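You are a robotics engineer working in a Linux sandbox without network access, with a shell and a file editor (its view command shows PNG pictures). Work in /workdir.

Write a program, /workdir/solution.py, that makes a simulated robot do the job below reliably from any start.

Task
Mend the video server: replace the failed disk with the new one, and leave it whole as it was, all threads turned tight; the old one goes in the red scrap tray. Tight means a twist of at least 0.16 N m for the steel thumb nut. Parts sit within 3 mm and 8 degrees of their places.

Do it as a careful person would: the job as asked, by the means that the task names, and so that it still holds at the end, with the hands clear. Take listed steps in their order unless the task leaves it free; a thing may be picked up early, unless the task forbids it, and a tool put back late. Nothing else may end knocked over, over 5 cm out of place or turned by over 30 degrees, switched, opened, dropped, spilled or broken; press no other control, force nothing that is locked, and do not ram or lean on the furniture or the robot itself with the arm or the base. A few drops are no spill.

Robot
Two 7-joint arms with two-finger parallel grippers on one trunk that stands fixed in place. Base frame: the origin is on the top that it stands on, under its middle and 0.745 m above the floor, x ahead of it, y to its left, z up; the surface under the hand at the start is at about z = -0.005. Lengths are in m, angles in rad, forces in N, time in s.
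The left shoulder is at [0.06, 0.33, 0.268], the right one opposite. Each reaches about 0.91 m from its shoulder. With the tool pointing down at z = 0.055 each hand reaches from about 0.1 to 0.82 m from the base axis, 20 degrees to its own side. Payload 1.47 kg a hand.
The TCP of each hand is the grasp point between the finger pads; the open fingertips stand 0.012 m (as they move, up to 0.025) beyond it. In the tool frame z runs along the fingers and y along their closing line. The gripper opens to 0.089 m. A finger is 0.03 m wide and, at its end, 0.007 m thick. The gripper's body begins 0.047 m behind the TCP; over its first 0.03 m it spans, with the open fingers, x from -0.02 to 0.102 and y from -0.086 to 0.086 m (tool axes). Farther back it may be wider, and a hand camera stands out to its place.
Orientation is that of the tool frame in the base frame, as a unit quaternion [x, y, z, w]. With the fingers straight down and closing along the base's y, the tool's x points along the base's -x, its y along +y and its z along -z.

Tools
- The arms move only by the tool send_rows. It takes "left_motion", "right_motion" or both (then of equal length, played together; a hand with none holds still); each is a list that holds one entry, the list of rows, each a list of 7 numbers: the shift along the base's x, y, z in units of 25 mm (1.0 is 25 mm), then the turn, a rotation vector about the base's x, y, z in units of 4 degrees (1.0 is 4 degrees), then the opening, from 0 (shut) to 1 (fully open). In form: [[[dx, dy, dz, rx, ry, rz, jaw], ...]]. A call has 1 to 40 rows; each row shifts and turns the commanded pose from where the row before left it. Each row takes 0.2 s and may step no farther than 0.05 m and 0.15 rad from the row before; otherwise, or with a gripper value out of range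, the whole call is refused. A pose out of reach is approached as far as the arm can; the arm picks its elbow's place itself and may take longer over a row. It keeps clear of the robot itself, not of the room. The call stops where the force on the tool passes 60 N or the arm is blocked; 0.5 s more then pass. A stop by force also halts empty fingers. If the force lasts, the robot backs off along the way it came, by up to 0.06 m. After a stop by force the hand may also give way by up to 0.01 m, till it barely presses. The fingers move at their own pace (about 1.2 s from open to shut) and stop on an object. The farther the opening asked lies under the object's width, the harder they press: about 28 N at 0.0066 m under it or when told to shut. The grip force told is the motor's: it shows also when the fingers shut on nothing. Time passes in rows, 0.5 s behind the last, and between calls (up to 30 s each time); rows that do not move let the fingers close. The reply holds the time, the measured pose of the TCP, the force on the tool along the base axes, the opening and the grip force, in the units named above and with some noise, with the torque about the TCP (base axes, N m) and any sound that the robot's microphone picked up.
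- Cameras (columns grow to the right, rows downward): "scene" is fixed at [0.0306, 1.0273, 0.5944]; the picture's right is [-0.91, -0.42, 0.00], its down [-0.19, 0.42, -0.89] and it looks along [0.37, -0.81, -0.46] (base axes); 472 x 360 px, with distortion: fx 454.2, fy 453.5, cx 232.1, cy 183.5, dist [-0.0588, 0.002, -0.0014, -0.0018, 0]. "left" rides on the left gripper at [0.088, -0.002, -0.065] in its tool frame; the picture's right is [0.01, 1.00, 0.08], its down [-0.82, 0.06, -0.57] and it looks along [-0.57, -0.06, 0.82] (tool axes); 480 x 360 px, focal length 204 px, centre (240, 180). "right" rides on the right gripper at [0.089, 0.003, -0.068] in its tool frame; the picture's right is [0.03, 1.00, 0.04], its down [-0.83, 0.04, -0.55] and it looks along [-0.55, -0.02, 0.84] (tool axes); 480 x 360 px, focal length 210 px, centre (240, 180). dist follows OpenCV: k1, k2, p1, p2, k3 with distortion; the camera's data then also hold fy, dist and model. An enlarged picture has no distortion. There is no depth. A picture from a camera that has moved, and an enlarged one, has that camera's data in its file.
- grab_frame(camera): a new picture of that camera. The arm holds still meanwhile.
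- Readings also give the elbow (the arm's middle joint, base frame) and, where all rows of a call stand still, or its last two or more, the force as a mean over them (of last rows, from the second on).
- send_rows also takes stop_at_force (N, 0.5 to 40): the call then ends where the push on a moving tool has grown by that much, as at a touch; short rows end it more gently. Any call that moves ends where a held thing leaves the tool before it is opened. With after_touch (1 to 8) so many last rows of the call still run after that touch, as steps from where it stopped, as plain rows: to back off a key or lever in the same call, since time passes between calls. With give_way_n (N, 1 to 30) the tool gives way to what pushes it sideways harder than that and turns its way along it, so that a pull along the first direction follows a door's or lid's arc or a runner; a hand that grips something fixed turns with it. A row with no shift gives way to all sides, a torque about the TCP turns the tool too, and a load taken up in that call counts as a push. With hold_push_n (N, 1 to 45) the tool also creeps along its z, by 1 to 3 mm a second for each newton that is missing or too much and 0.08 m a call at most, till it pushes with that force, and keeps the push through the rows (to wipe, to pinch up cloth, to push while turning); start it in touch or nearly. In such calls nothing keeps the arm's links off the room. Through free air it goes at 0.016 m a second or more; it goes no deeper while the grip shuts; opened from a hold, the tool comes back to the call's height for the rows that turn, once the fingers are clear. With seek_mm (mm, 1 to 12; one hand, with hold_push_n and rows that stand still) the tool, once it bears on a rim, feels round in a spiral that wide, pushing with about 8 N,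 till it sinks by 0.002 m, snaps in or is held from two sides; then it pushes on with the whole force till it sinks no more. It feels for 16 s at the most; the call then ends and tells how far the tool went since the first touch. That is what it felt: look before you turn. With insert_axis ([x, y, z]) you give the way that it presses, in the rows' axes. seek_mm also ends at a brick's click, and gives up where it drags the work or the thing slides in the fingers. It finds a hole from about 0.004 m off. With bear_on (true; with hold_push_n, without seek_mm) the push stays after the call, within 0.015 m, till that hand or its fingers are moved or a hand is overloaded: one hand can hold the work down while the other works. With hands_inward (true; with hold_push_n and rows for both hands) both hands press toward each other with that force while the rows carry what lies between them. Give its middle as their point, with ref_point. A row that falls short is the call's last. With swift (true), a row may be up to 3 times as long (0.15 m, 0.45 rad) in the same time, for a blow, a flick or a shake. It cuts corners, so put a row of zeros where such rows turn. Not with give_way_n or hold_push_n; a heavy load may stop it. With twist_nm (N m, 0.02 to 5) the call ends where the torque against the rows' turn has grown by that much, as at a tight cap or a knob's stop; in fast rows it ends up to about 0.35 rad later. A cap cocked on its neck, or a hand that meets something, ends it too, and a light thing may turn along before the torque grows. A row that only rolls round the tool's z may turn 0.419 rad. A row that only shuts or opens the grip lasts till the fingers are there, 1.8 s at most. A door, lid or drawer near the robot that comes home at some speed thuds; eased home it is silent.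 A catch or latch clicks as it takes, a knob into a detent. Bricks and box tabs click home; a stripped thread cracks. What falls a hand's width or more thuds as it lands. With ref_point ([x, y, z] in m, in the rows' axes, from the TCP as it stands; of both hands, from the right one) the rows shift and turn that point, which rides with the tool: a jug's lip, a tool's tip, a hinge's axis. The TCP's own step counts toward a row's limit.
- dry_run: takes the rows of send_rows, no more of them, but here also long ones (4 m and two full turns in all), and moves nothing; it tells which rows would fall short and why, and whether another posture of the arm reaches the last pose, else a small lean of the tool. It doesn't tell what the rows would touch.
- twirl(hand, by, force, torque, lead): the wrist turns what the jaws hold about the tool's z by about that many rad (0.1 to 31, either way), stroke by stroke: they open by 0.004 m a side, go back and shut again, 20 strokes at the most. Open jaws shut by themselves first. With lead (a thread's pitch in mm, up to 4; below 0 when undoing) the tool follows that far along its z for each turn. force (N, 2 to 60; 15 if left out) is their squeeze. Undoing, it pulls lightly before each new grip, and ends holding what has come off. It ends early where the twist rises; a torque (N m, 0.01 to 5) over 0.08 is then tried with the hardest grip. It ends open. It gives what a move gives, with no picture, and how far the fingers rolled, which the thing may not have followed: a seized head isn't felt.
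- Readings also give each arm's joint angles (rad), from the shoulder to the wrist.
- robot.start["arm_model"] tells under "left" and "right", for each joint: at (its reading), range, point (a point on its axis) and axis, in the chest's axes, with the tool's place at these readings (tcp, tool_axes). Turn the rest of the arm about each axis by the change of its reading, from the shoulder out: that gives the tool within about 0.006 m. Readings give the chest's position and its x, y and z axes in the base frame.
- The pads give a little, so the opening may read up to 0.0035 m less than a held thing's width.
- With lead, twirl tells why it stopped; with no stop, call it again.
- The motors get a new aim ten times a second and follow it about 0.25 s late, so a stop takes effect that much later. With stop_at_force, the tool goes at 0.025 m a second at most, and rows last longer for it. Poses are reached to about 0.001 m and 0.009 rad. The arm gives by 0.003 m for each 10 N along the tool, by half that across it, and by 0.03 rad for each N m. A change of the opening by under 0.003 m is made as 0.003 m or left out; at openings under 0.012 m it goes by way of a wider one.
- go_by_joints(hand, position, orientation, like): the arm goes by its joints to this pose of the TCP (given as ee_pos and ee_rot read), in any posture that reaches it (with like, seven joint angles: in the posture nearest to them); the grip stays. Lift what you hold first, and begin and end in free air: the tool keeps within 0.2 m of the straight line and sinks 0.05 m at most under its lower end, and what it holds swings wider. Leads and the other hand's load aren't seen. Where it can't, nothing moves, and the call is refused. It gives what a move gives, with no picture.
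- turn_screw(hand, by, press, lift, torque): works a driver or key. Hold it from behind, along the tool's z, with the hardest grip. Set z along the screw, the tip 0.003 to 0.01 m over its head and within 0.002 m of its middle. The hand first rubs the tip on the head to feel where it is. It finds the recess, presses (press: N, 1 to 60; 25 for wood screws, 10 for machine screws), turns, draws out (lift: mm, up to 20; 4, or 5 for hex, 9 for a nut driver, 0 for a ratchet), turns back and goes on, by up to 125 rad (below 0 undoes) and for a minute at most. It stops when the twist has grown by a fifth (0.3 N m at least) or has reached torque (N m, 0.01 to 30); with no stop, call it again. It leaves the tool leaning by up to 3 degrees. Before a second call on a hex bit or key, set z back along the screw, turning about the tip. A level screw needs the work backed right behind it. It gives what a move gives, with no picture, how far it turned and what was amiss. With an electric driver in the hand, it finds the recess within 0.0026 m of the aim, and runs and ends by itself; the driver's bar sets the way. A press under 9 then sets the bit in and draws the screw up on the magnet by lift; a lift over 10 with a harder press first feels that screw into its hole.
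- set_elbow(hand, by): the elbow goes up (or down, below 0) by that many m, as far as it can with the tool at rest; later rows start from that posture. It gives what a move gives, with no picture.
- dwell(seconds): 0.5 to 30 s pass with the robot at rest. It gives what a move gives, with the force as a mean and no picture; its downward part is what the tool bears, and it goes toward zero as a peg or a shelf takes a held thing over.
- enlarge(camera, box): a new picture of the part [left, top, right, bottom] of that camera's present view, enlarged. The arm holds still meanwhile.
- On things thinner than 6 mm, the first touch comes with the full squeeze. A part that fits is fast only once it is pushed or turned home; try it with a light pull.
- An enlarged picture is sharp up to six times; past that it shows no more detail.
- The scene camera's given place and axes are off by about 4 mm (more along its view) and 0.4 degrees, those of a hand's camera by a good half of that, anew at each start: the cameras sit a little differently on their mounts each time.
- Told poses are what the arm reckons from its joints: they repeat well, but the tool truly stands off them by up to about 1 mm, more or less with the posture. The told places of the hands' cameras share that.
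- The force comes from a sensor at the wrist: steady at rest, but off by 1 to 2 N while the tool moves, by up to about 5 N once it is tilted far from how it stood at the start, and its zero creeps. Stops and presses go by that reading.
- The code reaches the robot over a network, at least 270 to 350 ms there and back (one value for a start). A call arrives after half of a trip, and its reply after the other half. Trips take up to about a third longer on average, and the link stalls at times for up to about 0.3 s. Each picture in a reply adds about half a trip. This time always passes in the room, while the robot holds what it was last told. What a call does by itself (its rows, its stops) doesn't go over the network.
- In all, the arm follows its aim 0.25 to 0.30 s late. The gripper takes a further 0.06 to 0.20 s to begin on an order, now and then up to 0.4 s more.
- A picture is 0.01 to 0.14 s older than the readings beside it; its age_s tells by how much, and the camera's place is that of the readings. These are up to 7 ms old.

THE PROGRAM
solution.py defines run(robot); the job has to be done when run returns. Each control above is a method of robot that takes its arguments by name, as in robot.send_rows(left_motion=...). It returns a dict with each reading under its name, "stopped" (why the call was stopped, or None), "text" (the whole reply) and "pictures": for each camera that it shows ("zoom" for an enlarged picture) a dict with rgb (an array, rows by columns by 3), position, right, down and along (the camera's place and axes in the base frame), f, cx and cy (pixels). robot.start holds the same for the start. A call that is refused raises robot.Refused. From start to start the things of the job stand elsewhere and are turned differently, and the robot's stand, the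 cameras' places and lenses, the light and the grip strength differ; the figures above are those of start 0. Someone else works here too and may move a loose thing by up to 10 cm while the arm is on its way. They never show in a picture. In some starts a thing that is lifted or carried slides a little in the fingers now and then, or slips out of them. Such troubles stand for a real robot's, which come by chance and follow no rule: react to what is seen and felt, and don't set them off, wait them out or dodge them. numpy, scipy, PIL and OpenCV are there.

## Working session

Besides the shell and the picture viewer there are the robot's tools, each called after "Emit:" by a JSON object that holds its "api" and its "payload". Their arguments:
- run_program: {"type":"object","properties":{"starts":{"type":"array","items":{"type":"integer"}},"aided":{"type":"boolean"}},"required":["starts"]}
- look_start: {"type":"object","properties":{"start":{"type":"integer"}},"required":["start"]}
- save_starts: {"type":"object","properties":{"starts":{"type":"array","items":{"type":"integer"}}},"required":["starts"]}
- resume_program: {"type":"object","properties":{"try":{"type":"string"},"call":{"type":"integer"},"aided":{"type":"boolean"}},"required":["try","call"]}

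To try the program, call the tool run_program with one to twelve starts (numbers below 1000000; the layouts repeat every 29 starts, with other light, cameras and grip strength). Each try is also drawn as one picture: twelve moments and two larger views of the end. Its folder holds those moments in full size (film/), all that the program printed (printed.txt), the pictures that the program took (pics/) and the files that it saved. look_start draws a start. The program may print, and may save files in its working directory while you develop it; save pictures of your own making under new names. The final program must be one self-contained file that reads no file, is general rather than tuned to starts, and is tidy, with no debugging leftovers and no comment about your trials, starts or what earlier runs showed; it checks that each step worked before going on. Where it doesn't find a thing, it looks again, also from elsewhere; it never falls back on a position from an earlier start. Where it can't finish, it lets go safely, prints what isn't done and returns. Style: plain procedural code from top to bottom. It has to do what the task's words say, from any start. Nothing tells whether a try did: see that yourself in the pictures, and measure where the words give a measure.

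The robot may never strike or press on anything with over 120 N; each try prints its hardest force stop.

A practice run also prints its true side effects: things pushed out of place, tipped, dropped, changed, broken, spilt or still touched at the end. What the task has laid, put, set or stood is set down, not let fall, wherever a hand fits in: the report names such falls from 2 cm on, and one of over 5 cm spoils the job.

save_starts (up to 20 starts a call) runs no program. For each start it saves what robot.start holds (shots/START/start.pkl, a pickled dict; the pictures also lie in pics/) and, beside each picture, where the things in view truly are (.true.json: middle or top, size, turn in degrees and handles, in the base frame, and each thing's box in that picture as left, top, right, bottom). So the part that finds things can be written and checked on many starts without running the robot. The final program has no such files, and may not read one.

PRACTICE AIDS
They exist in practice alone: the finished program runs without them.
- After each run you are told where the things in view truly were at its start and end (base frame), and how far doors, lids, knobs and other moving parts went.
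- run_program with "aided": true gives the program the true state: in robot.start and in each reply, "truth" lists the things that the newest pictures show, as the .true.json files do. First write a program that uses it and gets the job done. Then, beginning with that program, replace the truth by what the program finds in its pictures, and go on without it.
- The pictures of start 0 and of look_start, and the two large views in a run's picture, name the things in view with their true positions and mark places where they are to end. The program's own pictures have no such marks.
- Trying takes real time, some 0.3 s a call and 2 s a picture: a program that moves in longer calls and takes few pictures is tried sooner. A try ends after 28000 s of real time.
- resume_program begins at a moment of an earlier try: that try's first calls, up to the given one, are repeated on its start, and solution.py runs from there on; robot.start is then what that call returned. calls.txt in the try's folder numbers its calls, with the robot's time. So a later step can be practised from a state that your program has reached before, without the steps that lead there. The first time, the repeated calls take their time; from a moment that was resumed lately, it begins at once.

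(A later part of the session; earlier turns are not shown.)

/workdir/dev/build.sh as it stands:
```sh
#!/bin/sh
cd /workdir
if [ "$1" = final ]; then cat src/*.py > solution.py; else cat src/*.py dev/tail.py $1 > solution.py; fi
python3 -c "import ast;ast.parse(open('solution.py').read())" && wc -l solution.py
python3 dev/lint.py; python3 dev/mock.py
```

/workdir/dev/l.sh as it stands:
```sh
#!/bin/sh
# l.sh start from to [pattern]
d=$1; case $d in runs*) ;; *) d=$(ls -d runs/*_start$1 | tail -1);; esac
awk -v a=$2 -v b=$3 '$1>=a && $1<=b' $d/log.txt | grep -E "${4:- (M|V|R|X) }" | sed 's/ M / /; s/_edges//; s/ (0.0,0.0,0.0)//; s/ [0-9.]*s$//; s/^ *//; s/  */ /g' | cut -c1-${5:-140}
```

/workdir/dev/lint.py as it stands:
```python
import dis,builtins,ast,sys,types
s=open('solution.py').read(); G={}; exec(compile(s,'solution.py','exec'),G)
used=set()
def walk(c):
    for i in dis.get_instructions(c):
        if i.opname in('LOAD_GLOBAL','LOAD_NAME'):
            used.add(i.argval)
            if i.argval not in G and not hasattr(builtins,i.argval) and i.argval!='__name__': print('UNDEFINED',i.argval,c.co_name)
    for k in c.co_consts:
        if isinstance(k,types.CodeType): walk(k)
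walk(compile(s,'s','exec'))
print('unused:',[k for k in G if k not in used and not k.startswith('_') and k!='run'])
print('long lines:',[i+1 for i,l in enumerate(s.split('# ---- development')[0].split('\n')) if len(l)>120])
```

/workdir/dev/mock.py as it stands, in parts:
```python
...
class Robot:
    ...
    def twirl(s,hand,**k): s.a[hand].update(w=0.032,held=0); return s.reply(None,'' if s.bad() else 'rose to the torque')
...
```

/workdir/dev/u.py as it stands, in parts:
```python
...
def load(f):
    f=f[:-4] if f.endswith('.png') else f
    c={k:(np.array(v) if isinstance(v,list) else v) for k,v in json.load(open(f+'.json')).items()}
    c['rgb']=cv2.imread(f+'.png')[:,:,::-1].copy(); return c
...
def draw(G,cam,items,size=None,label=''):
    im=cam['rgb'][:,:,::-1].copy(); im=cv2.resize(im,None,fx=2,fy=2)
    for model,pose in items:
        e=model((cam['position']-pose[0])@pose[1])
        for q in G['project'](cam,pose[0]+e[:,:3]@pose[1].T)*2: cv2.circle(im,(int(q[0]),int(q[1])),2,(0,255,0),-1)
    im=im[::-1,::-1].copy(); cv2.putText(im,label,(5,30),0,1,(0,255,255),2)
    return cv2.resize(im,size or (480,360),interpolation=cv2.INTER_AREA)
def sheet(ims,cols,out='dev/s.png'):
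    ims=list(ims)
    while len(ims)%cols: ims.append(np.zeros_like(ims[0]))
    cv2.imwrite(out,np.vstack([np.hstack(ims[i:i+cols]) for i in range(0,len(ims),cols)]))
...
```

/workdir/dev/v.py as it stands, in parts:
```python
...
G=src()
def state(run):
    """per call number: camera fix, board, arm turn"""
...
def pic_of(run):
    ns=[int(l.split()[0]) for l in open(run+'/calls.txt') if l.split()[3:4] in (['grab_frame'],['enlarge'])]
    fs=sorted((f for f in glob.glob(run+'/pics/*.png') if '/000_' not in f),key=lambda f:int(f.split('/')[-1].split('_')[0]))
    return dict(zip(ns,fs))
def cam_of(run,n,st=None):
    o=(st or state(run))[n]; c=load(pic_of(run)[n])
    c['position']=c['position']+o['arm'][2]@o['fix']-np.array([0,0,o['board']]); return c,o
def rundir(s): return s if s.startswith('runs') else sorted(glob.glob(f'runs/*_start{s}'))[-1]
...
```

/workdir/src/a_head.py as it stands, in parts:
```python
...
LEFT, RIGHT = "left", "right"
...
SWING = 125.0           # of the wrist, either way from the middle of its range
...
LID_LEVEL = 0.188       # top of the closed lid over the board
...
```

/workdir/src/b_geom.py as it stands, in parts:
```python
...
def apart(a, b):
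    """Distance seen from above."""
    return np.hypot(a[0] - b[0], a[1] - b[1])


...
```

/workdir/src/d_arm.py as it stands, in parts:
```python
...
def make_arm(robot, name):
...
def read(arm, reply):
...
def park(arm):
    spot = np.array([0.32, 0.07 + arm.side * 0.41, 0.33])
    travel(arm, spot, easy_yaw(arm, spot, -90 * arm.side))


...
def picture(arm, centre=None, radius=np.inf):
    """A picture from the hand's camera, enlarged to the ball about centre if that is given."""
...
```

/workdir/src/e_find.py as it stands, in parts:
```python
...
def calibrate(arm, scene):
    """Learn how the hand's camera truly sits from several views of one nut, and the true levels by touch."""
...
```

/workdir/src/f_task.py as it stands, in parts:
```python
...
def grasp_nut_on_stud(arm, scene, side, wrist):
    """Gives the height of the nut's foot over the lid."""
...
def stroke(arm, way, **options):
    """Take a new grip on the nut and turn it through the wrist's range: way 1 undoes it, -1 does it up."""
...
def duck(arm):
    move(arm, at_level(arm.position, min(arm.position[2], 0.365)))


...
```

View /workdir/dev/s.png

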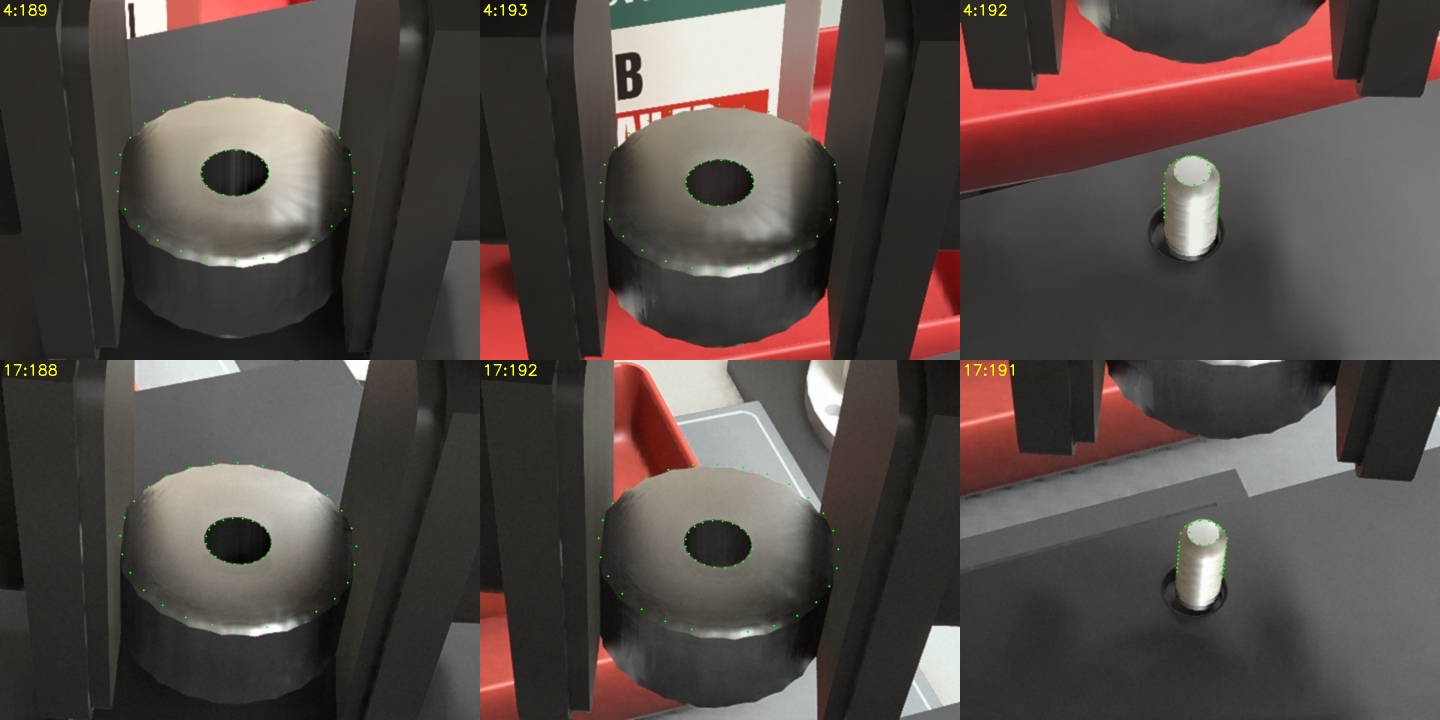

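```bash
cd /workdir && cat dev/u.py | head -40; sed -n 186,194p runs/019_start17/calls.txt | cut -c1-220; python3 - <<'E'
import sys; sys.path.insert(0,'dev')
from v import *
for s,ns in(('17',[184,188,191,192]),('16',[254,258,261,262])):
    run=rundir(s); st=state(run); P=pic_of(run)
    for n in ns:
        c=load(P[n]); o=st[n]; a=o['arm']
        loc=(c['position']-np.array([0,0,o['board']])-a[1])@a[2]
        print(s,n,(1000*loc).round(1),(c['along']@a[2]).round(4),(1000*c['position']).round(1))
E
```

```text
import json,numpy as np,cv2,glob,re
def load(f):
    f=f[:-4] if f.endswith('.png') else f
    c={k:(np.array(v) if isinstance(v,list) else v) for k,v in json.load(open(f+'.json')).items()}
    c['rgb']=cv2.imread(f+'.png')[:,:,::-1].copy(); return c
def proj(c,P):
    d=np.asarray(P)-c['position']; z=d@c['along']
    return np.stack([c['cx']+c['f']*(d@c['right'])/z,c['cy']+c['f']*(d@c['down'])/z],-1)
def ortho(c,o,U,V,w,h,res,grid=0.005):
    a,b=np.meshgrid((np.arange(w)-w/2)*res,(np.arange(h)-h/2)*res)
    q=proj(c,np.array(o)+a[...,None]*np.array(U)+b[...,None]*np.array(V)).astype(np.float32)-0.5
    im=cv2.remap(c['rgb'][:,:,::-1],q[...,0],q[...,1],cv2.INTER_CUBIC)
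    return (255*(im/255.)**0.7).astype(np.uint8)
def ax(y):
    a=np.radians(y); return np.array([np.cos(a),np.sin(a),0]),np.array([-np.sin(a),np.cos(a),0])
def draw(G,cam,items,size=None,label=''):
    im=cam['rgb'][:,:,::-1].copy(); im=cv2.resize(im,None,fx=2,fy=2)
    for model,pose in items:
        e=model((cam['position']-pose[0])@pose[1])
        for q in G['project'](cam,pose[0]+e[:,:3]@pose[1].T)*2: cv2.circle(im,(int(q[0]),int(q[1])),2,(0,255,0),-1)
    im=im[::-1,::-1].copy(); cv2.putText(im,label,(5,30),0,1,(0,255,255),2)
    return cv2.resize(im,size or (480,360),interpolation=cv2.INTER_AREA)
def sheet(ims,cols,out='dev/s.png'):
    ims=list(ims)
    while len(ims)%cols: ims.append(np.zeros_like(ims[0]))
    cv2.imwrite(out,np.vstack([np.hstack(ims[i:i+cols]) for i in range(0,len(ims),cols)]))
def src():
    G={}; exec(''.join(open(f).read() for f in sorted(glob.glob('src/*.py'))),G); return G
np.set_printoptions(precision=2,suppress=True,linewidth=200)
186 479.1 s send_rows
187 480.7 s send_rows
188 481.1 s enlarge
189 482.5 s send_rows
190 483.9 s send_rows
191 484.2 s enlarge
192 484.7 s enlarge
193 487.7 s dwell
194 488.1 s grab_frame
17 184 [-86.7   3.3  64.3] [ 0.51 -0.02 -0.86] [298.7  84.6 320.6]
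17 188 [-86.1   3.6  64.6] [ 0.51 -0.02 -0.86] [298.7  85.7 283.2]
17 191 [-86.4   3.3  64. ] [ 0.51 -0.02 -0.86] [331.6  51.5 321.2]
17 192 [-86.4   3.4  63.8] [ 0.51 -0.02 -0.86] [331.7  51.5 321. ]
16 254 [-86.4  -3.6  65.5] [ 0.47  0.01 -0.88] [366.6 288.6 327.3]
16 258 [-86.6  -3.7  65.8] [ 0.47  0.02 -0.88] [368.1 287.4 288.5]
16 261 [-86.4  -3.3  66. ] [ 0.47  0.01 -0.88] [330.6 316.9 326.5]
16 262 [-86.4  -3.3  66.5] [ 0.47  0.02 -0.88] [330.6 316.9 327. ]
```

```bash
cd /workdir && grep -h "R probe" runs/019*/log.txt runs/018*/log.txt | cut -c1-200; grep -hE "screw_nut_tight" runs/019_start13/log.txt | head -14 | cut -c1-260; grep -h "TRUTH steel" runs/019_start13/log.txt | awk '$1>190 || $1<12' | cut -c1-80 | uniq -f2 | awk '{k=$7$8$9$10; if(!(k in s)){s[k]=1; print}}'
```

```text
246  629 R probe -1 [(0.4, -0.34), (1.0, -0.09), (1.8, -0.44), (2.6, -0.35), (3.3, -0.28), (4.0, 0.09), (4.6, -0.32), (5.4, -0.37), (6.0, -0.03), (7.0, -0.16)]
309  781 R probe 1 [(-0.2, 0.17), (-0.8, 0.38), (-1.4, 0.29), (-2.0, 0.3), (-2.5, 0.36), (-3.2, 0.39), (-3.8, 0.36), (-4.7, 0.4), (-5.5, 0.41), (-5.9, 0.28)]
247  651 R probe -1 [(0.2, -0.18), (1.2, -0.18), (1.8, -0.15), (2.6, -0.15), (3.2, -0.17), (4.2, -0.12), (4.7, -0.13), (5.1, -0.11), (6.3, -0.14), (6.8, -0.12)]
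242  629 R probe -1 [(0.2, -0.26), (1.2, -0.21), (1.5, -0.21), (2.5, -0.26), (3.0, -0.22), (3.9, -0.14), (4.4, -0.24), (5.4, -0.11), (5.9, -0.14), (6.6, -0.14)]
305  782 R probe 1 [(-0.2, 0.24), (-0.9, 0.19), (-1.8, 0.17), (-2.3, 0.21), (-3.1, 0.17), (-3.9, 0.19), (-4.4, 0.17), (-5.3, 0.16), (-5.9, 0.18), (-6.7, 0.1)]
213  523 M l stroke<screw_nut_tight (348.9,0.2,222.8) (6.0,-0.1,0.1) F(-0.3,0.3,2.6) T0.01 w24.0 
214  530 M l stroke<screw_nut_tight (348.4,0.2,221.3) (5.8,-0.2,0.2) F(-0.2,-0.5,0.0) T0.00 w23.7 
215  537 M l stroke<screw_nut_tight (348.0,0.2,221.2) (6.0,-0.3,-0.0) F(0.3,-0.4,0.0) T0.00 w23.7 
216  544 M l stroke<screw_nut_tight (348.4,0.1,220.0) (5.8,-0.3,0.1) F(-0.1,0.0,0.1) T-0.01 w24.0 
217  551 M l stroke<screw_nut_tight (348.5,0.3,219.4) (5.7,-0.2,0.3) F(0.0,-0.2,0.2) T0.00 w23.7 
218  558 M l stroke<screw_nut_tight (348.4,0.3,218.9) (6.0,-0.3,0.1) F(0.2,-0.7,-0.2) T-0.03 w23.7 
219  566 M l stroke<screw_nut_tight (348.0,0.0,217.9) (5.8,-0.3,0.4) F(0.5,0.2,0.1) T0.00 w24.0 
220  573 M l stroke<screw_nut_tight (348.2,0.1,217.4) (6.0,-0.4,0.3) F(0.4,-0.2,-0.2) T-0.03 w23.7 
221  597 M l screw_nut_tight<screw_nut_tight (348.4,0.2,216.5) (68.1,-0.5,-0.1) F(0.4,0.0,0.2) T-0.01 w35.5 fingers rolled: 2.688|strokes: 3|stopped: the twist at the wrist rose to the torque asked for
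222  599 M l set_jaw<screw_nut_tight (348.4,0.2,216.5) (68.1,-0.5,-0.1) F(0.5,0.0,-0.1) T-0.01 w39.7 
237  620 M l screw_nut_tight (348.6,-0.3,218.3) (131.6,-0.4,-0.1) F(0.8,-0.4,0.1) T-0.34 w23.7 
238  621 M l screw_nut_tight (348.6,-0.3,218.3) (132.2,-0.4,-0.1) F(0.8,0.2,-0.1) T-0.09 w23.7 
239  622 M l screw_nut_tight (348.7,-0.3,218.2) (133.0,-0.4,-0.1) F(-1.1,0.0,0.9) T-0.44 w23.7 
240  623 M l screw_nut_tight (348.6,-0.3,218.2) (133.8,-0.4,-0.1) F(-0.7,0.2,0.8) T-0.35 w23.7 
  5   13   TRUTH steel thumb nut [0.332, 0.187, 0.204] -85.0 0
  5   13   TRUTH steel thumb nut [0.348, 0.0, 0.204] -85.0 0
194  496   TRUTH steel thumb nut [0.37, 0.156, 0.204] 5.0 0
194  496   TRUTH steel thumb nut [0.315, 0.032, 0.204] -104.0 0
197  499   TRUTH steel thumb nut [0.349, 0.0, 0.242] -104.0 0
198  499   TRUTH steel thumb nut [0.349, 0.001, 0.242] -104.0 0
205  508   TRUTH steel thumb nut [0.348, 0.0, 0.21] -101.0 0
229  610   TRUTH steel thumb nut [0.348, 0.0, 0.204] -127.0 0
249  632   TRUTH steel thumb nut [0.348, 0.0, 0.204] -120.0 0
260  648   TRUTH steel thumb nut [0.333, 0.188, 0.241] 5.0 0
261  648   TRUTH steel thumb nut [0.333, 0.187, 0.241] 5.0 0
268  658   TRUTH steel thumb nut [0.332, 0.187, 0.21] 5.0 0
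292  758   TRUTH steel thumb nut [0.332, 0.187, 0.204] -16.0 0
312  784   TRUTH steel thumb nut [0.332, 0.187, 0.204] -19.0 0
```

```bash
cd /workdir && cat > dev/x3.py <<'E'

def _yaw(arm):
    picture(arm)
    t=min((t for t in _ST["truth"] if "nut" in t["name"]),key=lambda t:apart(t["centre"],arm.position))
    s=[t for t in _ST["truth"] if t["name"] in("video server","server lid")]
    return t["yaw"], s[0]["yaw"] if s else None
def _run(robot):
    left, right = make_arm(robot, LEFT), make_arm(robot, RIGHT)
    scene = SimpleNamespace(server=(np.array([0.35, 0.08, LID_LEVEL]), np.eye(3)))
    duck(left); park(left); duck(right); park(right); calibrate(left,scene); arm=left
    grasp_nut_on_stud(arm,scene,1,-SWING); arm.holds=None
    out=[("start",_yaw(arm))]
    stroke(arm,1); out.append(("undone",_yaw(arm)))
    for tq in (0.06,0.12,0.16,0.25,0.32,0.4,0.5,0.7,1.0):
        read(arm, arm.robot.twirl(hand=arm.name, by=6.0 if tq<0.1 else 2.0, force=25.0, torque=tq, lead=1.0))
        txt=arm.text
        out.append((tq,_yaw(arm),"rose" if "rose to the torque" in txt else [l for l in txt.split("\n") if "stopped" in l or "heard" in l], "CRACK" if "crack" in txt else ""))
    print(out)
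E
sh dev/build.sh dev/x3.py 2>&1 | head -3
```

```text
947 solution.py
unused: ['WHEEL_HIGH', 'COLLAR_RADIUS', 'on_level']
long lines: []
```

Emit:
{"api": "run_program", "payload": {"starts": [16,18,13], "aided": true}}

```text
start 16: the program ran to its end; ended at 231 s after 54 calls; force stops 0; side effects: the hand isn't clear of nvr nut0; picture: runs/020_start16/film.png
truly, at the start (base frame, m): server lid middle [0.372, 0.143, 0.204], turned -81.0 degrees; new disk middle [0.395, -0.068, 0.091], turned 96.0 degrees; steel thumb nut middle [0.358, 0.236, 0.203], turned -81.0 degrees; steel thumb nut middle [0.387, 0.05, 0.203], turned -81.0 degrees; red scrap tray top [0.423, -0.19, 0.011], turned 86.0 degrees; video server middle [0.372, 0.143, 0.106], turned -81.0 degrees; grey kitting board middle [0.374, 0.121, 0.022], turned -84.0 degrees; terminal block middle [0.436, 0.329, 0.749], turned -84.0 degrees; terminal block middle [0.432, 0.366, 0.749], turned -84.0 degrees; green kitting board middle [0.558, 0.141, 0.736], turned -84.0 degrees; steel power box middle [0.558, 0.141, 0.774], turned -84.0 degrees; terminal block middle [0.428, 0.403, 0.749], turned -84.0 degrees; terminal block middle [0.424, 0.439, 0.749], turned -84.0 degrees; red scrap tray middle [0.423, -0.19, 0.026], turned 86.0 degrees
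truly, at the end (base frame, m): server lid middle [0.373, 0.143, 0.204], turned -81.0 degrees; new disk middle [0.395, -0.068, 0.091], turned 96.0 degrees; steel thumb nut middle [0.359, 0.236, 0.203], turned -124.0 degrees; steel thumb nut middle [0.387, 0.05, 0.203], turned -81.0 degrees; red scrap tray top [0.423, -0.19, 0.011], turned 86.0 degrees; video server middle [0.373, 0.143, 0.106], turned -81.0 degrees; grey kitting board middle [0.374, 0.121, 0.022], turned -84.0 degrees; red scrap tray middle [0.423, -0.19, 0.026], turned 86.0 degrees; server leaflet middle [0.628, 0.471, 0.13], turned -87.0 degrees; teal t-shirt middle [0.624, -0.461, 0.042], its own corners (two of the hem, then the upper outer ends) [[0.637, -0.589, 0.003], [0.6, -0.452, 0.002], [0.761, -0.545, 0.002], [0.572, -0.543, 0.002]], the middle of its top edge [0.641, -0.325, 0.005], 13% lying open
[('start', (-81.0, -81.0)), ('undone', (169.0, -81.0)), (0.06, (-81.0, -81.0), 'rose', ''), (0.12, (-86.0, -81.0), 'rose', ''), (0.16, (-88.0, -81.0), 'rose', ''), (0.25, (-99.0, -81.0), 'rose', ''), (0.32, (-101.0, -81.0), 'rose', ''), (0.4, (-101.0, -81.0), [], ''), (0.5, (-102.0, -81.0), [], ''), (0.7, (-124.0, -81.0), [], ''), (1.0, (-124.0, -81.0), [], '')]

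start 18: the program ran to its end; ended at 244 s after 53 calls; force stops 0; side effects: the hand isn't clear of nvr nut0; picture: runs/020_start18/film.png
truly, at the start (base frame, m): server lid middle [0.297, 0.167, 0.198], turned -85.0 degrees; new disk middle [0.314, -0.009, 0.086], turned 94.0 degrees; steel thumb nut middle [0.289, 0.26, 0.197], turned -79.0 degrees; steel thumb nut middle [0.305, 0.073, 0.197], turned -85.0 degrees; red scrap tray top [0.323, -0.154, 0.005], turned 94.0 degrees; teal t-shirt middle [0.525, -0.411, 0.036], its own corners (two of the hem, then the upper outer ends) [[0.533, -0.539, -0.003], [0.502, -0.401, -0.004], [0.658, -0.501, -0.004], [0.47, -0.491, -0.004]], the middle of its top edge [0.548, -0.276, 0.0], 13% lying open; terminal block middle [0.37, 0.386, 0.744], turned -86.0 degrees; terminal block middle [0.368, 0.423, 0.744], turned -86.0 degrees; grey tote middle [0.546, -0.409, 0.034], turned 4.0 degrees; terminal block middle [0.365, 0.46, 0.744], turned -86.0 degrees; green kitting board middle [0.484, 0.193, 0.731], turned -86.0 degrees; terminal block middle [0.363, 0.497, 0.744], turned -86.0 degrees; steel power box middle [0.484, 0.193, 0.769], turned -86.0 degrees; video server middle [0.297, 0.167, 0.101], turned -85.0 degrees; terminal block middle [0.36, 0.534, 0.744], turned -86.0 degrees; grey kitting board middle [0.3, 0.18, 0.016], turned -86.0 degrees
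truly, at the end (base frame, m): server lid middle [0.297, 0.167, 0.198], turned -85.0 degrees; new disk middle [0.314, -0.009, 0.086], turned 94.0 degrees; steel thumb nut middle [0.289, 0.26, 0.197], turned -117.0 degrees; steel thumb nut middle [0.305, 0.073, 0.197], turned -85.0 degrees; red scrap tray top [0.323, -0.154, 0.005], turned 94.0 degrees; video server middle [0.297, 0.167, 0.101], turned -85.0 degrees; grey kitting board middle [0.3, 0.18, 0.016], turned -86.0 degrees; teal t-shirt middle [0.525, -0.411, 0.036], its own corners (two of the hem, then the upper outer ends) [[0.533, -0.539, -0.003], [0.502, -0.401, -0.004], [0.658, -0.501, -0.004], [0.47, -0.491, -0.004]], the middle of its top edge [0.548, -0.276, 0.0], 13% lying open; red scrap tray middle [0.323, -0.154, 0.019], turned 94.0 degrees; grey tote middle [0.546, -0.409, 0.034], turned 4.0 degrees; server leaflet middle [0.568, 0.535, 0.124], turned -88.0 degrees
[('start', (-79.0, -85.0)), ('undone', (172.0, -85.0)), (0.06, (-87.0, -85.0), 'rose', ''), (0.12, (-90.0, -85.0), 'rose', ''), (0.16, (-94.0, -85.0), 'rose', ''), (0.25, (-99.0, -85.0), 'rose', ''), (0.32, (-104.0, -85.0), 'rose', ''), (0.4, (-111.0, -85.0), [], ''), (0.5, (-112.0, -85.0), [], ''), (0.7, (-116.0, -85.0), [], ''), (1.0, (-117.0, -85.0), [], '')]

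start 13: the program ran to its end; ended at 222 s after 54 calls; force stops 0; side effects: the hand isn't clear of nvr disk0; picture: runs/020_start13/film.png
truly, at the start (base frame, m): server lid middle [0.34, 0.094, 0.205], turned -85.0 degrees; new disk middle [0.356, -0.096, 0.092], turned 95.0 degrees; steel thumb nut middle [0.332, 0.187, 0.204], turned -85.0 degrees; steel thumb nut middle [0.348, 0.0, 0.204], turned -85.0 degrees; red scrap tray top [0.386, -0.221, 0.012], turned 91.0 degrees; video server middle [0.34, 0.094, 0.107], turned -85.0 degrees
truly, at the end (base frame, m): server lid middle [0.34, 0.094, 0.205], turned -85.0 degrees; new disk middle [0.356, -0.096, 0.092], turned 95.0 degrees; steel thumb nut middle [0.333, 0.187, 0.204], turned -132.0 degrees; steel thumb nut middle [0.348, 0.0, 0.204], turned -85.0 degrees; red scrap tray top [0.386, -0.221, 0.012], turned 91.0 degrees; video server middle [0.34, 0.094, 0.107], turned -85.0 degrees; grey kitting board middle [0.34, 0.094, 0.023], turned -85.0 degrees; red scrap tray middle [0.386, -0.221, 0.026], turned 91.0 degrees; server leaflet middle [0.605, 0.442, 0.13], turned -83.0 degrees; teal t-shirt middle [0.574, -0.495, 0.043], its own corners (two of the hem, then the upper outer ends) [[0.584, -0.623, 0.004], [0.55, -0.485, 0.003], [0.708, -0.583, 0.003], [0.519, -0.575, 0.003]], the middle of its top edge [0.594, -0.36, 0.006], 13% lying open; grey tote middle [0.594, -0.492, 0.044], turned 5.0 degrees
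[('start', (-85.0, -85.0)), ('undone', (165.0, -85.0)), (0.06, (-93.0, -85.0), 'rose', ''), (0.12, (-95.0, -85.0), 'rose', ''), (0.16, (-97.0, -85.0), 'rose', ''), (0.25, (-106.0, -85.0), 'rose', ''), (0.32, (-107.0, -85.0), 'rose', ''), (0.4, (-109.0, -85.0), 'rose', ''), (0.5, (-111.0, -85.0), 'rose', ''), (0.7, (-130.0, -85.0), [], ''), (1.0, (-132.0, -85.0), [], '')]
```

```bash
cd /workdir && for s in 5 13 18 16 17 4 15 12 8; do echo "== $s"; n=$(grep "V held_disk" runs/019_start$s/log.txt | awk '{print $1}'); sh dev/l.sh runs/019_start$s $((n-2)) $((n+4)) "(V held|V partial| M )" 120 | sed 's/<[a-z_]*//' ; done 2>/dev/null | head -64
```

```text
== 5
139 408 r move (391.0,105.4,389.7) (356.4,0.3,-0.2) F(-0.3,0.6,-7.4) T0.00 w12.0 
140 408 V partial (392.7,123.1,188.0) d(1.2,-0.6,0.0) (-3.3,0.0,0.0) (0.67,0.45,0.39,0.38)
141 408 V held_disk (389.9,105.4,361.4) d(-1.1,0.0,-0.3) (-3.3,-0.5,-0.6) (0.83,0.83,0.82,0.31)
142 411 r move (393.1,105.2,364.1) (356.4,1.0,0.1) F(-0.4,0.3,-7.3) T0.00 w12.0 
143 418 r lower (391.4,105.5,216.6) (356.4,1.3,-0.0) F(-1.8,1.3,-10.1) T-0.06 w12.0 STOP 9 
144 419 r land (391.6,105.4,218.2) (356.4,1.3,-0.0) F(-4.7,0.4,-5.9) T0.01 w12.0 
== 13
142 398 r move (344.0,76.5,389.4) (364.5,0.2,0.7) F(0.4,0.0,-11.1) T0.00 w12.0 
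143 398 V partial (343.1,94.3,188.0) d(0.4,0.3,0.0) (4.6,0.0,0.0) (0.59,0.59,0.35,0.34)
144 398 V held_disk (343.1,76.2,360.6) d(-0.9,-0.3,-0.8) (3.6,0.0,-0.1) (0.81,0.66,0.38,0.27)
145 401 r move (345.1,76.9,365.0) (365.3,0.2,0.9) F(0.2,0.0,-11.3) T0.00 w12.0 
146 411 r lower (344.1,75.7,188.9) (365.5,-0.0,0.8) F(-1.8,-2.2,-8.4) T-0.16 w12.0 STOP 21
147 412 r land (344.2,75.9,188.9) (365.4,0.1,0.8) F(-2.6,-3.0,-6.2) T-0.20 w12.0 
148 413 r strain (344.2,76.0,188.8) (365.3,0.1,0.7) F(-4.9,-3.6,-0.1) T-0.26 w12.0 
== 18
139 392 r move (300.5,148.6,390.1) (364.8,0.1,-0.2) F(0.1,-0.3,-4.6) T0.01 w11.9 
140 392 V partial (300.2,166.7,188.0) d(0.7,0.3,0.0) (4.8,0.0,0.0) (0.61,0.60,0.60,0.38)
141 392 V held_disk (301.0,148.2,360.7) d(0.5,-0.4,-1.4) (4.6,0.1,-0.2) (0.79,0.78,0.77,0.44)
142 394 r move (301.5,149.1,364.7) (365.2,0.2,-0.2) F(-0.2,-0.1,-5.0) T0.00 w11.9 
143 405 r lower (300.8,149.8,188.2) (365.0,0.2,-0.4) F(-2.0,-0.5,-2.2) T-0.01 w11.9 STOP 24
144 406 r land (300.8,149.4,188.4) (364.9,0.4,-0.2) F(-2.5,-0.5,1.6) T0.03 w11.9 
145 407 r strain (300.6,149.4,187.3) (365.0,0.4,-0.3) F(-2.3,-0.1,5.1) T0.00 w11.9 
== 16
142 408 r move (377.6,125.6,390.4) (368.3,-0.0,0.1) F(-0.2,-0.1,-10.1) T0.00 w11.8 
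143 408 V partial (375.0,143.4,188.0) d(0.6,0.2,0.0) (8.6,0.0,0.0) (0.60,0.57,0.44,0.32)
144 408 V held_disk (376.9,125.6,362.0) d(-0.7,-0.0,-0.4) (7.9,0.3,-0.3) (0.83,0.82,0.48,0.29)
145 411 r move (377.9,125.8,364.5) (369.2,-0.1,0.2) F(-0.1,-0.1,-10.3) T0.01 w11.8 
146 421 r lower (377.5,125.5,189.1) (368.9,-0.2,0.2) F(-1.1,-0.3,-8.6) T-0.05 w11.8 STOP 23
147 422 r land (377.5,125.6,189.1) (368.9,-0.2,0.2) F(-3.0,-1.0,-5.8) T-0.08 w11.8 
148 423 r strain (377.6,125.8,189.0) (368.8,-0.1,0.1) F(-3.1,-2.4,-1.6) T-0.14 w11.8 
== 17
137 385 r move (296.7,48.5,390.0) (361.1,0.1,-0.1) F(-0.1,-0.2,-4.3) T0.00 w12.0 
138 385 V partial (296.6,66.0,188.0) d(0.7,-0.1,0.0) (1.4,0.0,0.0) (0.62,0.62,0.36,0.32)
139 385 V held_disk (295.8,48.5,362.0) d(-0.9,0.0,-0.0) (1.2,-0.3,-0.1) (0.82,0.82,0.51,0.37)
140 387 r move (298.6,47.6,363.5) (361.1,0.6,0.1) F(0.0,0.0,-4.3) T0.00 w12.0 
141 397 r lower (296.8,47.9,188.4) (361.3,0.8,0.2) F(-3.0,-0.1,-1.7) T0.08 w12.0 STOP 22
142 398 r land (296.9,48.0,188.3) (361.3,0.8,0.2) F(-5.0,-0.9,1.0) T-0.01 w12.0 
143 399 r strain (296.8,48.0,187.9) (361.1,0.7,0.2) F(-2.0,-0.9,5.6) T0.04 w12.0 
== 4
140 397 r move (353.3,130.4,389.7) (371.7,-0.1,-0.0) F(0.6,0.0,-10.6) T-0.01 w12.0 
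141 397 V partial (349.8,147.7,188.0) d(0.6,0.4,0.0) (12.0,0.0,0.0) (0.61,0.61,0.39,0.35)
142 397 V held_disk (353.0,130.8,361.3) d(-0.3,0.4,-0.4) (12.3,0.0,-0.4) (0.82,0.73,0.48,0.43)
143 400 r move (354.0,129.7,364.0) (371.6,0.1,0.4) F(0.5,0.2,-11.1) T-0.01 w12.0 
144 410 r lower (352.0,129.5,188.8) (371.6,-0.1,0.1) F(-4.1,-1.8,-7.5) T-0.05 w12.0 STOP 22
145 411 r land (352.1,129.6,188.8) (371.6,-0.1,0.1) F(-4.5,-2.2,-6.3) T-0.06 w12.0 
146 412 r strain (352.0,129.6,188.6) (371.6,-0.1,0.2) F(-4.1,-1.8,-2.5) T-0.06 w12.0 
== 15
141 404 r move (357.9,55.9,390.3) (360.9,-0.0,0.1) F(0.3,-1.6,-6.1) T-0.01 w11.9 
142 404 V partial (356.4,75.6,188.0) d(-0.5,2.3,0.0) (1.2,0.0,0.0) (0.67,0.67,0.67,0.46)
143 404 V held_disk (358.4,54.9,363.9) d(0.5,-1.0,1.6) (0.6,-0.1,-0.4) (0.82,0.81,0.49,0.40)
144 406 r move (356.3,58.6,361.9) (361.4,0.2,0.5) F(0.4,-2.0,-5.8) T-0.02 w11.9 
145 416 r lower (355.0,57.9,188.3) (361.0,0.3,0.2) F(-4.1,-2.8,-3.2) T-0.14 w11.9 STOP 19
146 417 r land (354.9,57.4,188.2) (361.1,0.2,0.3) F(-5.1,-4.4,1.0) T-0.21 w11.9 
147 418 r strain (354.7,57.5,187.8) (361.3,0.1,0.5) F(-3.8,-3.6,3.2) T-0.16 w11.9 
== 12
139 405 r move (339.9,123.2,389.5) (370.2,0.1,-0.1) F(0.3,0.1,-6.1) T0.00 w12.1 
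140 405 V partial (336.8,141.5,188.0) d(0.4,0.6,0.0) (10.4,0.0,0.0) (0.65,0.65,0.41,0.37)
141 405 V held_disk (339.3,123.6,362.0) d(-0.6,0.4,0.5) (9.8,-0.2,-0.2) (0.84,0.84,0.83,0.36)
142 407 r move (340.8,123.0,363.2) (370.6,0.1,-0.2) F(0.3,0.2,-5.9) T0.00 w12.1 
143 417 r lower (339.6,123.4,188.2) (370.6,0.2,-0.2) F(-1.4,0.2,-5.0) T-0.02 w12.1 STOP 22
144 418 r land (339.6,123.6,188.2) (370.6,0.2,-0.2) F(-3.8,-0.6,-1.6) T-0.08 w12.1 
145 419 r strain (339.6,123.9,187.8) (370.6,0.3,-0.3) F(-3.3,-2.3,3.2) T-0.05 w12.1 
== 8
```

```bash
cd /workdir && python3 - <<'E'
import glob,re
for d in sorted(glob.glob('runs/019*')+glob.glob('runs/018_start0')):
    L=open(d+'/log.txt').read().split('\n'); o=[]
    for key in('strain<scrap','strain<fit'):
        r=[]
        for l in L:
            if key in l:
                v=[eval(x) for x in re.findall(r'\([-0-9.,]+\)',l)]
                r.append(f"{v[0][2]:.0f}:{v[2][2]:.0f}"+('*' if 'heard' in l else ''))
        o.append(' '.join(r[-5:]))
    w=[re.findall(r'F\(.*?,.*?,(.*?)\)',l)[0] for l in L if 'M r move<rise' in l and ('w12.' in l or 'w11.' in l)]
    fl=[l.split()[-1] for l in L if 'R feel_level' in l][4:6]
    print(d[9:],w,'|',o[0],'|',o[1],fl)
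E
```

```text
start0 ['-6.0', '-5.7'] | 187:-6 187:-11 187:-22 199:-5* | 188:10 188:15 187:20 187:25* 187:-4 ['0.1812', '0.1813']
start10 [] | 187:-6 187:-12 187:-16 187:-21 200:-5* |  ['0.1818']
start12 ['-5.4', '-6.1'] | 187:-6 187:-14 196:-5* | 188:3 188:7 187:10 186:17* 187:-3 ['0.1810', '0.1813']
start13 ['-11.6', '-11.7'] | 187:-12 187:-20 187:-23 187:-29 199:-13* | 188:10 188:16 188:19 188:27* 188:-8 ['0.1816', '0.1815']
start14 ['-9.6', '-10.5'] | 187:-8 187:-14 193:-10* | 188:-0 188:3 187:8* 187:-8 ['0.1815', '0.1818']
start15 ['-6.1', '-5.7'] | 187:-6 187:-9 187:-16 187:-20 198:-6* | 188:3 187:10 187:17* 187:-2 ['0.1841', '0.1834']
start16 ['-8.3', '-10.1'] | 187:-10 187:-16 187:-20 187:-24 201:-9* | 188:9 188:14 188:17 187:21* 188:-6 ['0.1812', '0.1811']
start17 ['-3.8', '-4.1'] | 187:-7 187:-13 196:-4* | 188:10 187:15 187:21 187:26* 187:-1 ['0.1814', '0.1815']
start18 ['-3.6', '-5.0'] | 187:-7 187:-14 187:-20 200:-4* | 187:11 187:14 187:19 186:27* 187:1 ['0.1819', '0.1816']
start4 ['-8.1', '-11.6'] | 187:-6 187:-12 191:-7* | 189:-2 188:1 187:6* 187:-9 ['0.1813', '0.1816']
start5 ['-6.4', '-7.5'] | 187:-5 187:-11 187:-16 196:-7* |  ['0.1818']
start8 ['-5.1', '-6.8'] | 187:-6 187:-13 195:-5* | 188:10 188:13 188:18 187:22* 188:-3 ['0.1815', '0.1814']
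start9 [] |  |  []
```

```bash
cd /workdir && sh dev/l.sh runs/019_start15 14 24 " (M|R) " 120; grep -h "R calibrate" runs/019*/log.txt | awk '{printf "%s %s %s | ", $5,$6,$8; if(NR%2==0)print ""}'
```

```text
14 27 r move<calibrate (355.9,-19.8,254.6) (101.9,-0.1,0.2) F(0.3,-0.2,0.3) T0.00 w50.2 
15 29 r set_jaw<feel_level (356.3,-19.5,254.9) (101.9,-0.0,0.2) F(0.1,-0.1,-0.1) T-0.01 w0.0 
16 33 r lower<land (356.1,-20.0,230.0) (101.9,-0.0,0.3) F(0.1,-0.8,1.5) T-0.01 w0.0 STOP 13
17 34 r land<feel_level (356.2,-19.9,229.9) (101.9,-0.1,0.2) F(0.4,-0.6,2.5) T-0.01 w0.0 
18 35 r move<rise (356.1,-19.8,254.7) (101.9,-0.1,0.2) F(0.5,0.2,0.7) T-0.01 w0.0 
18 35 R feel_level 0.2054
19 36 r move<calibrate (385.5,16.3,254.4) (101.9,0.1,0.3) F(0.3,-0.4,0.6) T-0.01 w0.0 
20 40 r lower<land (385.4,15.9,213.5) (101.9,-0.0,0.3) F(-0.1,-0.8,1.2) T-0.01 w0.0 STOP 12
21 42 r land<feel_level (385.6,16.1,213.4) (101.9,-0.0,0.2) F(0.1,-0.6,2.3) T-0.01 w0.0 
22 43 r move<rise (384.9,15.7,255.0) (101.9,-0.0,0.2) F(0.3,-0.5,-0.5) T-0.01 w0.0 
22 43 R feel_level 0.1889
22 43 R calibrate right (0.3,-0.4,1.3) board 5.9
23 47 r move<travel (320.4,-339.6,329.7) (90.1,-0.0,0.2) F(0.1,-0.5,0.3) T-0.01 w0.0 
24 54 l move<travel (352.8,75.4,364.8) (13.4,-0.1,-0.1) F(0.1,0.1,0.0) T0.00 w88.8 
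right (5.0,-2.1,-6.8) 0.6 | left (2.6,-0.1,-0.5) 1.0 | 
right (-2.8,3.4,0.9) 8.5 | left (0.9,-0.5,0.4) 9.1 | 
right (-0.1,0.2,-0.7) 7.7 | left (-1.2,-2.9,0.4) 7.6 | 
right (1.1,1.4,-1.0) 2.0 | left (2.1,-1.2,0.3) 2.4 | 
right (0.3,-0.4,1.3) 5.9 | left (0.4,-1.2,-1.4) 6.3 | 
right (2.4,-0.3,-6.3) 7.3 | left (-0.9,-1.2,4.2) 7.1 | 
right (-2.8,1.8,2.3) 1.8 | left (0.1,-0.2,-0.4) 1.5 | 
right (-4.5,0.6,1.4) 0.5 | left (2.9,-0.7,-3.9) 1.2 | 
right (3.1,1.6,-2.4) 8.2 | left (-0.4,-3.6,2.4) 8.3 | 
right (-1.4,-2.5,-0.4) -0.4 | left (-1.7,-1.6,2.0) -0.5 | 
right (2.7,-2.1,-2.3) 9.1 | left (4.1,-2.4,-2.7) 8.5 | 
right (-1.2,1.4,1.5) 2.7 | left (-1.5,2.2,1.8) 2.1 | 
```

```bash
cd /workdir && sh dev/l.sh runs/019_start15 93 124 " (M|R feel|V) |TRUTH (video|failed)" 130 | sed 's/<[a-z_]*//' | grep -vE "move|TRUTH server"
```

```text
93 278 TRUTH video server [0.354, 0.074, 0.106] -89.0 0
93 278 V lid (354.0,74.0,188.0) d(-0.5,0.6,0.0) (1.0,0.0,0.0) (0.64,0.41,0.35,0.33)
95 283 l lower (354.5,64.1,215.8) (91.0,-0.1,-0.2) F(0.2,-0.1,-0.4) T0.01 w36.0 
96 285 l set_jaw (354.3,64.0,216.0) (91.0,-0.1,-0.1) F(-0.6,-0.2,-0.1) T0.02 w13.9 
97 288 l lifts_free (354.4,63.5,231.3) (91.0,0.0,-0.2) F(0.2,-0.1,-3.1) T0.00 w13.9 
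100 304 l lower (354.0,344.0,30.9) (91.0,-0.1,-0.2) F(0.3,-0.1,-3.0) T0.00 w13.9 STOP 24
101 305 l land (354.6,344.0,30.8) (91.1,-0.2,-0.2) F(-1.4,-0.1,2.3) T0.14 w13.9 
102 307 l set_jaw (354.5,344.1,30.9) (91.1,-0.2,-0.2) F(0.2,0.0,-0.4) T-0.01 w23.8 
106 323 TRUTH video server [0.354, 0.074, 0.106] -89.0 0
108 324 TRUTH video server [0.354, 0.074, 0.106] -89.0 0
110 328 TRUTH failed disk [0.354, 0.056, 0.103] -89.0 0
110 328 TRUTH video server [0.354, 0.074, 0.106] -89.0 0
110 328 V open_server (356.9,73.3,188.0) d(2.9,-0.7,0.0) (0.8,0.0,0.0) (0.64,0.64,0.64,0.33)
111 328 TRUTH failed disk [0.354, 0.056, 0.103] -89.0 0
111 328 TRUTH video server [0.354, 0.074, 0.106] -89.0 0
114 338 r set_jaw (357.3,55.1,230.2) (181.0,-0.0,0.1) F(0.1,-1.1,0.5) T-0.02 w0.0 
115 341 r lower (356.9,55.2,208.7) (181.0,-0.0,0.2) F(0.0,-1.2,0.9) T-0.02 w0.0 STOP 10
116 342 r land (357.0,55.3,208.6) (181.0,-0.0,0.1) F(-0.3,-1.7,2.8) T-0.04 w0.0 
119 347 r lower (356.8,55.2,187.5) (181.0,-0.0,0.1) F(0.0,-0.2,1.5) T0.00 w21.1 
120 348 r set_jaw (357.0,56.0,187.4) (180.8,0.2,0.0) F(0.2,1.0,2.5) T-0.16 w11.9 
121 350 r strain (356.9,55.9,187.4) (180.8,0.2,-0.1) F(2.3,6.2,-5.8) T-0.25 w11.9 
122 350 r strain (357.0,55.9,187.4) (180.8,0.2,-0.1) F(1.1,3.8,-9.2) T-0.14 w11.9 
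123 352 r strain (356.9,55.9,187.4) (180.8,0.2,-0.1) F(3.2,5.2,-15.5) T-0.13 w11.9 
124 353 r strain (356.9,55.9,187.4) (180.8,0.1,0.1) F(1.0,4.6,-20.4) T-0.16 w11.9 
```

```bash
cd /workdir && for s in 15 13 18 16 17 4 12 14 5 8; do echo "$s: $(grep 'M r land<set_down' runs/019_start$s/log.txt | awk '{print $6,$8}') | $(grep -m1 'V open_server' runs/019_start$s/log.txt | awk '{print $6}') $(grep -m1 'TRUTH failed' runs/019_start$s/log.txt | cut -d'[' -f2) | $(grep 'R calibrate right' runs/019_start$s/log.txt | awk '{print $8}') | $(grep 'V disk_top' runs/019_start$s/log.txt | tail -1| awk '{print $5}') $(grep -m1 'TRUTH new' runs/019_start$s/log.txt | cut -d'[' -f2)"; done; python3 - <<'E'
import json,glob
S={}
for s in range(29):
    for f in glob.glob(f'shots/{s}/pics/*.true.json'):
        d=json.load(open(f)); d=d if isinstance(d,list) else d.get('things',d)
        for t in d:
            if t['name'] in('new disk','video server','server lid','steel thumb nut'): S.setdefault((t['name'],tuple(t['size'])),set()).add(s)
for k,v in S.items(): print(k,sorted(v) if len(v)<10 else len(v))
E
```

```text
15: (314.5,-254.5,181.6) F(-0.6,-1.2,-4.2) | d(2.9,-0.7,0.0) 0.354, 0.056, 0.103] -89.0 0 | 5.9 | (330.9,-107.6,147.0) 0.329, -0.109, 0.091] 85.0 0
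13: (385.7,-220.7,180.3) F(-0.7,-0.3,-7.6) | d(2.7,-0.1,0.0) 0.342, 0.076, 0.104] -85.0 0 | 7.7 | (355.9,-95.1,147.0) 0.356, -0.096, 0.092] 95.0 0
18: (323.1,-153.0,179.3) F(-0.5,-0.1,-0.6) | d(2.7,-1.2,0.0) 0.299, 0.149, 0.098] -85.0 0 | 0.5 | (313.8,-10.2,147.0) 0.314, -0.009, 0.086] 94.0 0
16: (422.7,-189.3,180.0) F(-0.9,0.0,-5.2) | d(1.5,0.9,0.0) 0.375, 0.125, 0.103] -81.0 0 | 7.3 | (394.6,-67.5,147.0) 0.395, -0.068, 0.091] 96.0 0
17: (302.3,-269.0,179.7) F(-0.5,-0.2,-0.7) | d(1.7,-0.5,0.0) 0.295, 0.048, 0.099] -89.0 0 | 1.8 | (298.7,-124.1,147.0) 0.299, -0.124, 0.087] 91.0 0
4: (363.6,-168.3,179.2) F(-0.8,0.1,-3.6) | d(2.8,1.8,0.0) 0.35, 0.129, 0.105] -78.0 0 | 8.2 | (349.6,-29.4,147.0) 0.348, -0.03, 0.093] 94.0 0
12: (363.7,-194.4,182.2) F(-0.5,0.7,-1.6) | d(1.9,0.6,0.0) 0.338, 0.123, 0.105] -80.0 0 | 8.5 | (354.7,-59.4,147.0) 0.355, -0.06, 0.093] 91.0 0
14: (376.4,-232.1,186.3) F(0.6,-0.1,-6.9) | d(2.2,-0.4,0.0) 0.327, 0.071, 0.099] -99.0 0 | 2.0 | (363.1,-98.1,147.0) 0.363, -0.098, 0.087] 95.0 0
5: (399.2,-163.2,179.2) F(-1.1,0.4,-3.4) | d(2.1,-0.2,0.0) 0.389, 0.106, 0.097] -94.0 0 | -0.4 | (387.3,-44.1,147.0) 0.388, -0.044, 0.085] 94.0 0
8: (369.4,-207.4,178.4) F(-0.7,-0.2,-1.8) | d(4.1,-0.2,0.0) 0.384, 0.107, 0.106] -96.0 0 | 9.1 | (369.0,-80.9,147.0) 0.368, -0.081, 0.094] 85.0 0
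('server lid', (0.212, 0.135, 0.024)) 29
('new disk', (0.026, 0.104, 0.169)) 29
('steel thumb nut', (0.024, 0.024, 0.016)) 29
('video server', (0.212, 0.135, 0.199)) 29
```

```bash
cd /workdir && python3 - <<'E'
import sys; sys.path.insert(0,'dev')
from v import *
ims=[]
for s in '15 13 18 16 17 4 12 14 5 8 10'.split():
    run=f'runs/019_start{s}'; st=state(run)
    ns=[n for n,o in st.items() if o['fits'] and o['fits'][0][0]=='open_server_edges']
    lid=[o['fits'][0][1] for n,o in st.items() if n<ns[0] and o['fits'] and o['fits'][0][0]=='lid_edges'][-1]
    out=[]
    for n in ns[:2]:
        c,o=cam_of(run,n,st); p=o['fits'][0][1]
        rim=lambda eye:G['box_edges']((0.135,0.212,0.0),-0.003,eye,0.008)
        tabs=lambda eye:np.vstack([G['box_edges'](G['TAB_SIZE'],0.022,eye-(0,y,-0.029),0.004)+(0,y,-0.029,0,0,0) for y in G['BAY_Y']])
        faces=lambda eye:np.vstack([G['box_edges']((0.104,0.026,0),0,eye-(0,y,-0.029),0.004)+(0,y,-0.029,0,0,0) for y in G['BAY_Y']])
        arr=lambda eye:np.vstack([G['arrow_edges'](eye)+(0,y,-0.029,0,0,0) for y in G['BAY_Y']])
        out.append(f"yaw{G['angles_of'](o['arm'][2])[0]:.0f}")
        for m in(G['open_server_edges'],rim,tabs,faces,arr):
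            q,sup=G['refine']([c],m,lid,G['SLIDE_SPIN'],3); d=1000*(q[0]-lid[0]); out.append(f"({d[0]:.1f},{d[1]:.1f}){sup:.1f}")
        if s=='8' and n==ns[0]: ims.append(draw(G,c,[(G['open_server_edges'],lid)],size=(800,600)))
    print(s,*out)
sheet(ims,1)
E
```

```text
15 yaw-1 (2.8,-0.7)0.6 (3.5,-0.9)0.7 (1.2,-0.6)0.6 (-3.0,-0.6)0.6 (1.7,-0.9)0.8 yaw91 (0.5,0.4)0.8 (0.9,0.6)0.8 (0.3,0.2)0.7 (0.1,0.2)0.8 (0.1,0.3)0.7
13 yaw2 (2.7,-0.1)0.6 (3.4,-0.2)0.7 (1.0,-0.3)0.6 (-3.3,-0.4)0.6 (1.4,-0.4)0.8 yaw94 (0.9,0.9)0.7 (1.4,1.0)0.8 (0.5,0.6)0.7 (0.3,0.8)0.7 (0.2,0.9)0.7
18 yaw5 (2.6,-1.2)0.6 (3.4,-1.0)0.7 (0.7,-1.3)0.6 (-3.0,-1.5)0.6 (1.4,-1.6)0.8 yaw95 (0.7,1.2)0.8 (1.4,1.3)0.8 (0.1,0.9)0.7 (0.1,1.2)0.8 (-0.2,1.2)0.8
16 yaw1 (1.6,1.0)0.6 (2.2,1.4)0.7 (-0.1,0.8)0.7 (-4.8,0.1)0.6 (0.3,0.6)0.8 yaw98 (0.9,0.6)0.7 (1.5,1.0)0.7 (0.5,0.3)0.7 (0.4,0.2)0.8 (0.2,0.3)0.8
17 yaw1 (1.7,-0.5)0.6 (2.4,-0.6)0.7 (0.1,-0.4)0.6 (-3.1,-0.5)0.6 (0.5,-0.7)0.8 yaw92 (0.2,0.4)0.7 (0.9,0.6)0.8 (-0.1,0.1)0.7 (-0.3,0.2)0.8 (-0.4,0.5)0.8
4 yaw4 (2.7,1.9)0.7 (3.3,2.1)0.8 (1.0,1.7)0.7 (-3.7,0.6)0.7 (1.4,1.5)0.8 yaw102 (0.7,1.0)0.8 (1.1,1.3)0.8 (0.4,0.8)0.8 (0.3,0.7)0.8 (0.2,0.8)0.7
12 yaw5 (1.9,0.6)0.6 (2.6,0.8)0.7 (0.2,0.5)0.6 (-3.2,-0.3)0.7 (0.7,0.3)0.8 yaw100 (0.7,0.4)0.7 (1.0,0.8)0.7 (0.6,0.2)0.8 (0.5,0.1)0.8 (0.4,0.2)0.8
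14 yaw-9 (2.1,-0.4)0.7 (2.8,-0.3)0.8 (0.5,-0.1)0.6 (-3.6,0.7)0.7 (0.9,-0.3)0.8 yaw81 (0.7,0.6)0.8 (1.3,0.7)0.8 (0.4,0.3)0.7 (0.2,0.5)0.8 (-0.0,0.9)0.8
5 yaw-3 (2.0,-0.2)0.7 (2.6,-0.4)0.8 (0.5,-0.0)0.7 (-0.2,0.0)0.7 (0.9,-0.2)0.8
8 yaw-6 (4.1,-0.2)0.6 (4.8,-0.3)0.8 (2.3,0.1)0.6 (-1.8,0.3)0.6 (2.8,-0.2)0.8 yaw84 (1.4,-0.0)0.7 (1.7,0.4)0.8 (1.3,-0.3)0.7 (1.1,-0.3)0.7 (1.2,-0.2)0.7
10 yaw1 (1.2,-0.6)0.6 (1.9,-0.5)0.8 (-0.6,-0.8)0.6 (-5.5,-1.4)0.7 (-0.2,-0.9)0.8
```

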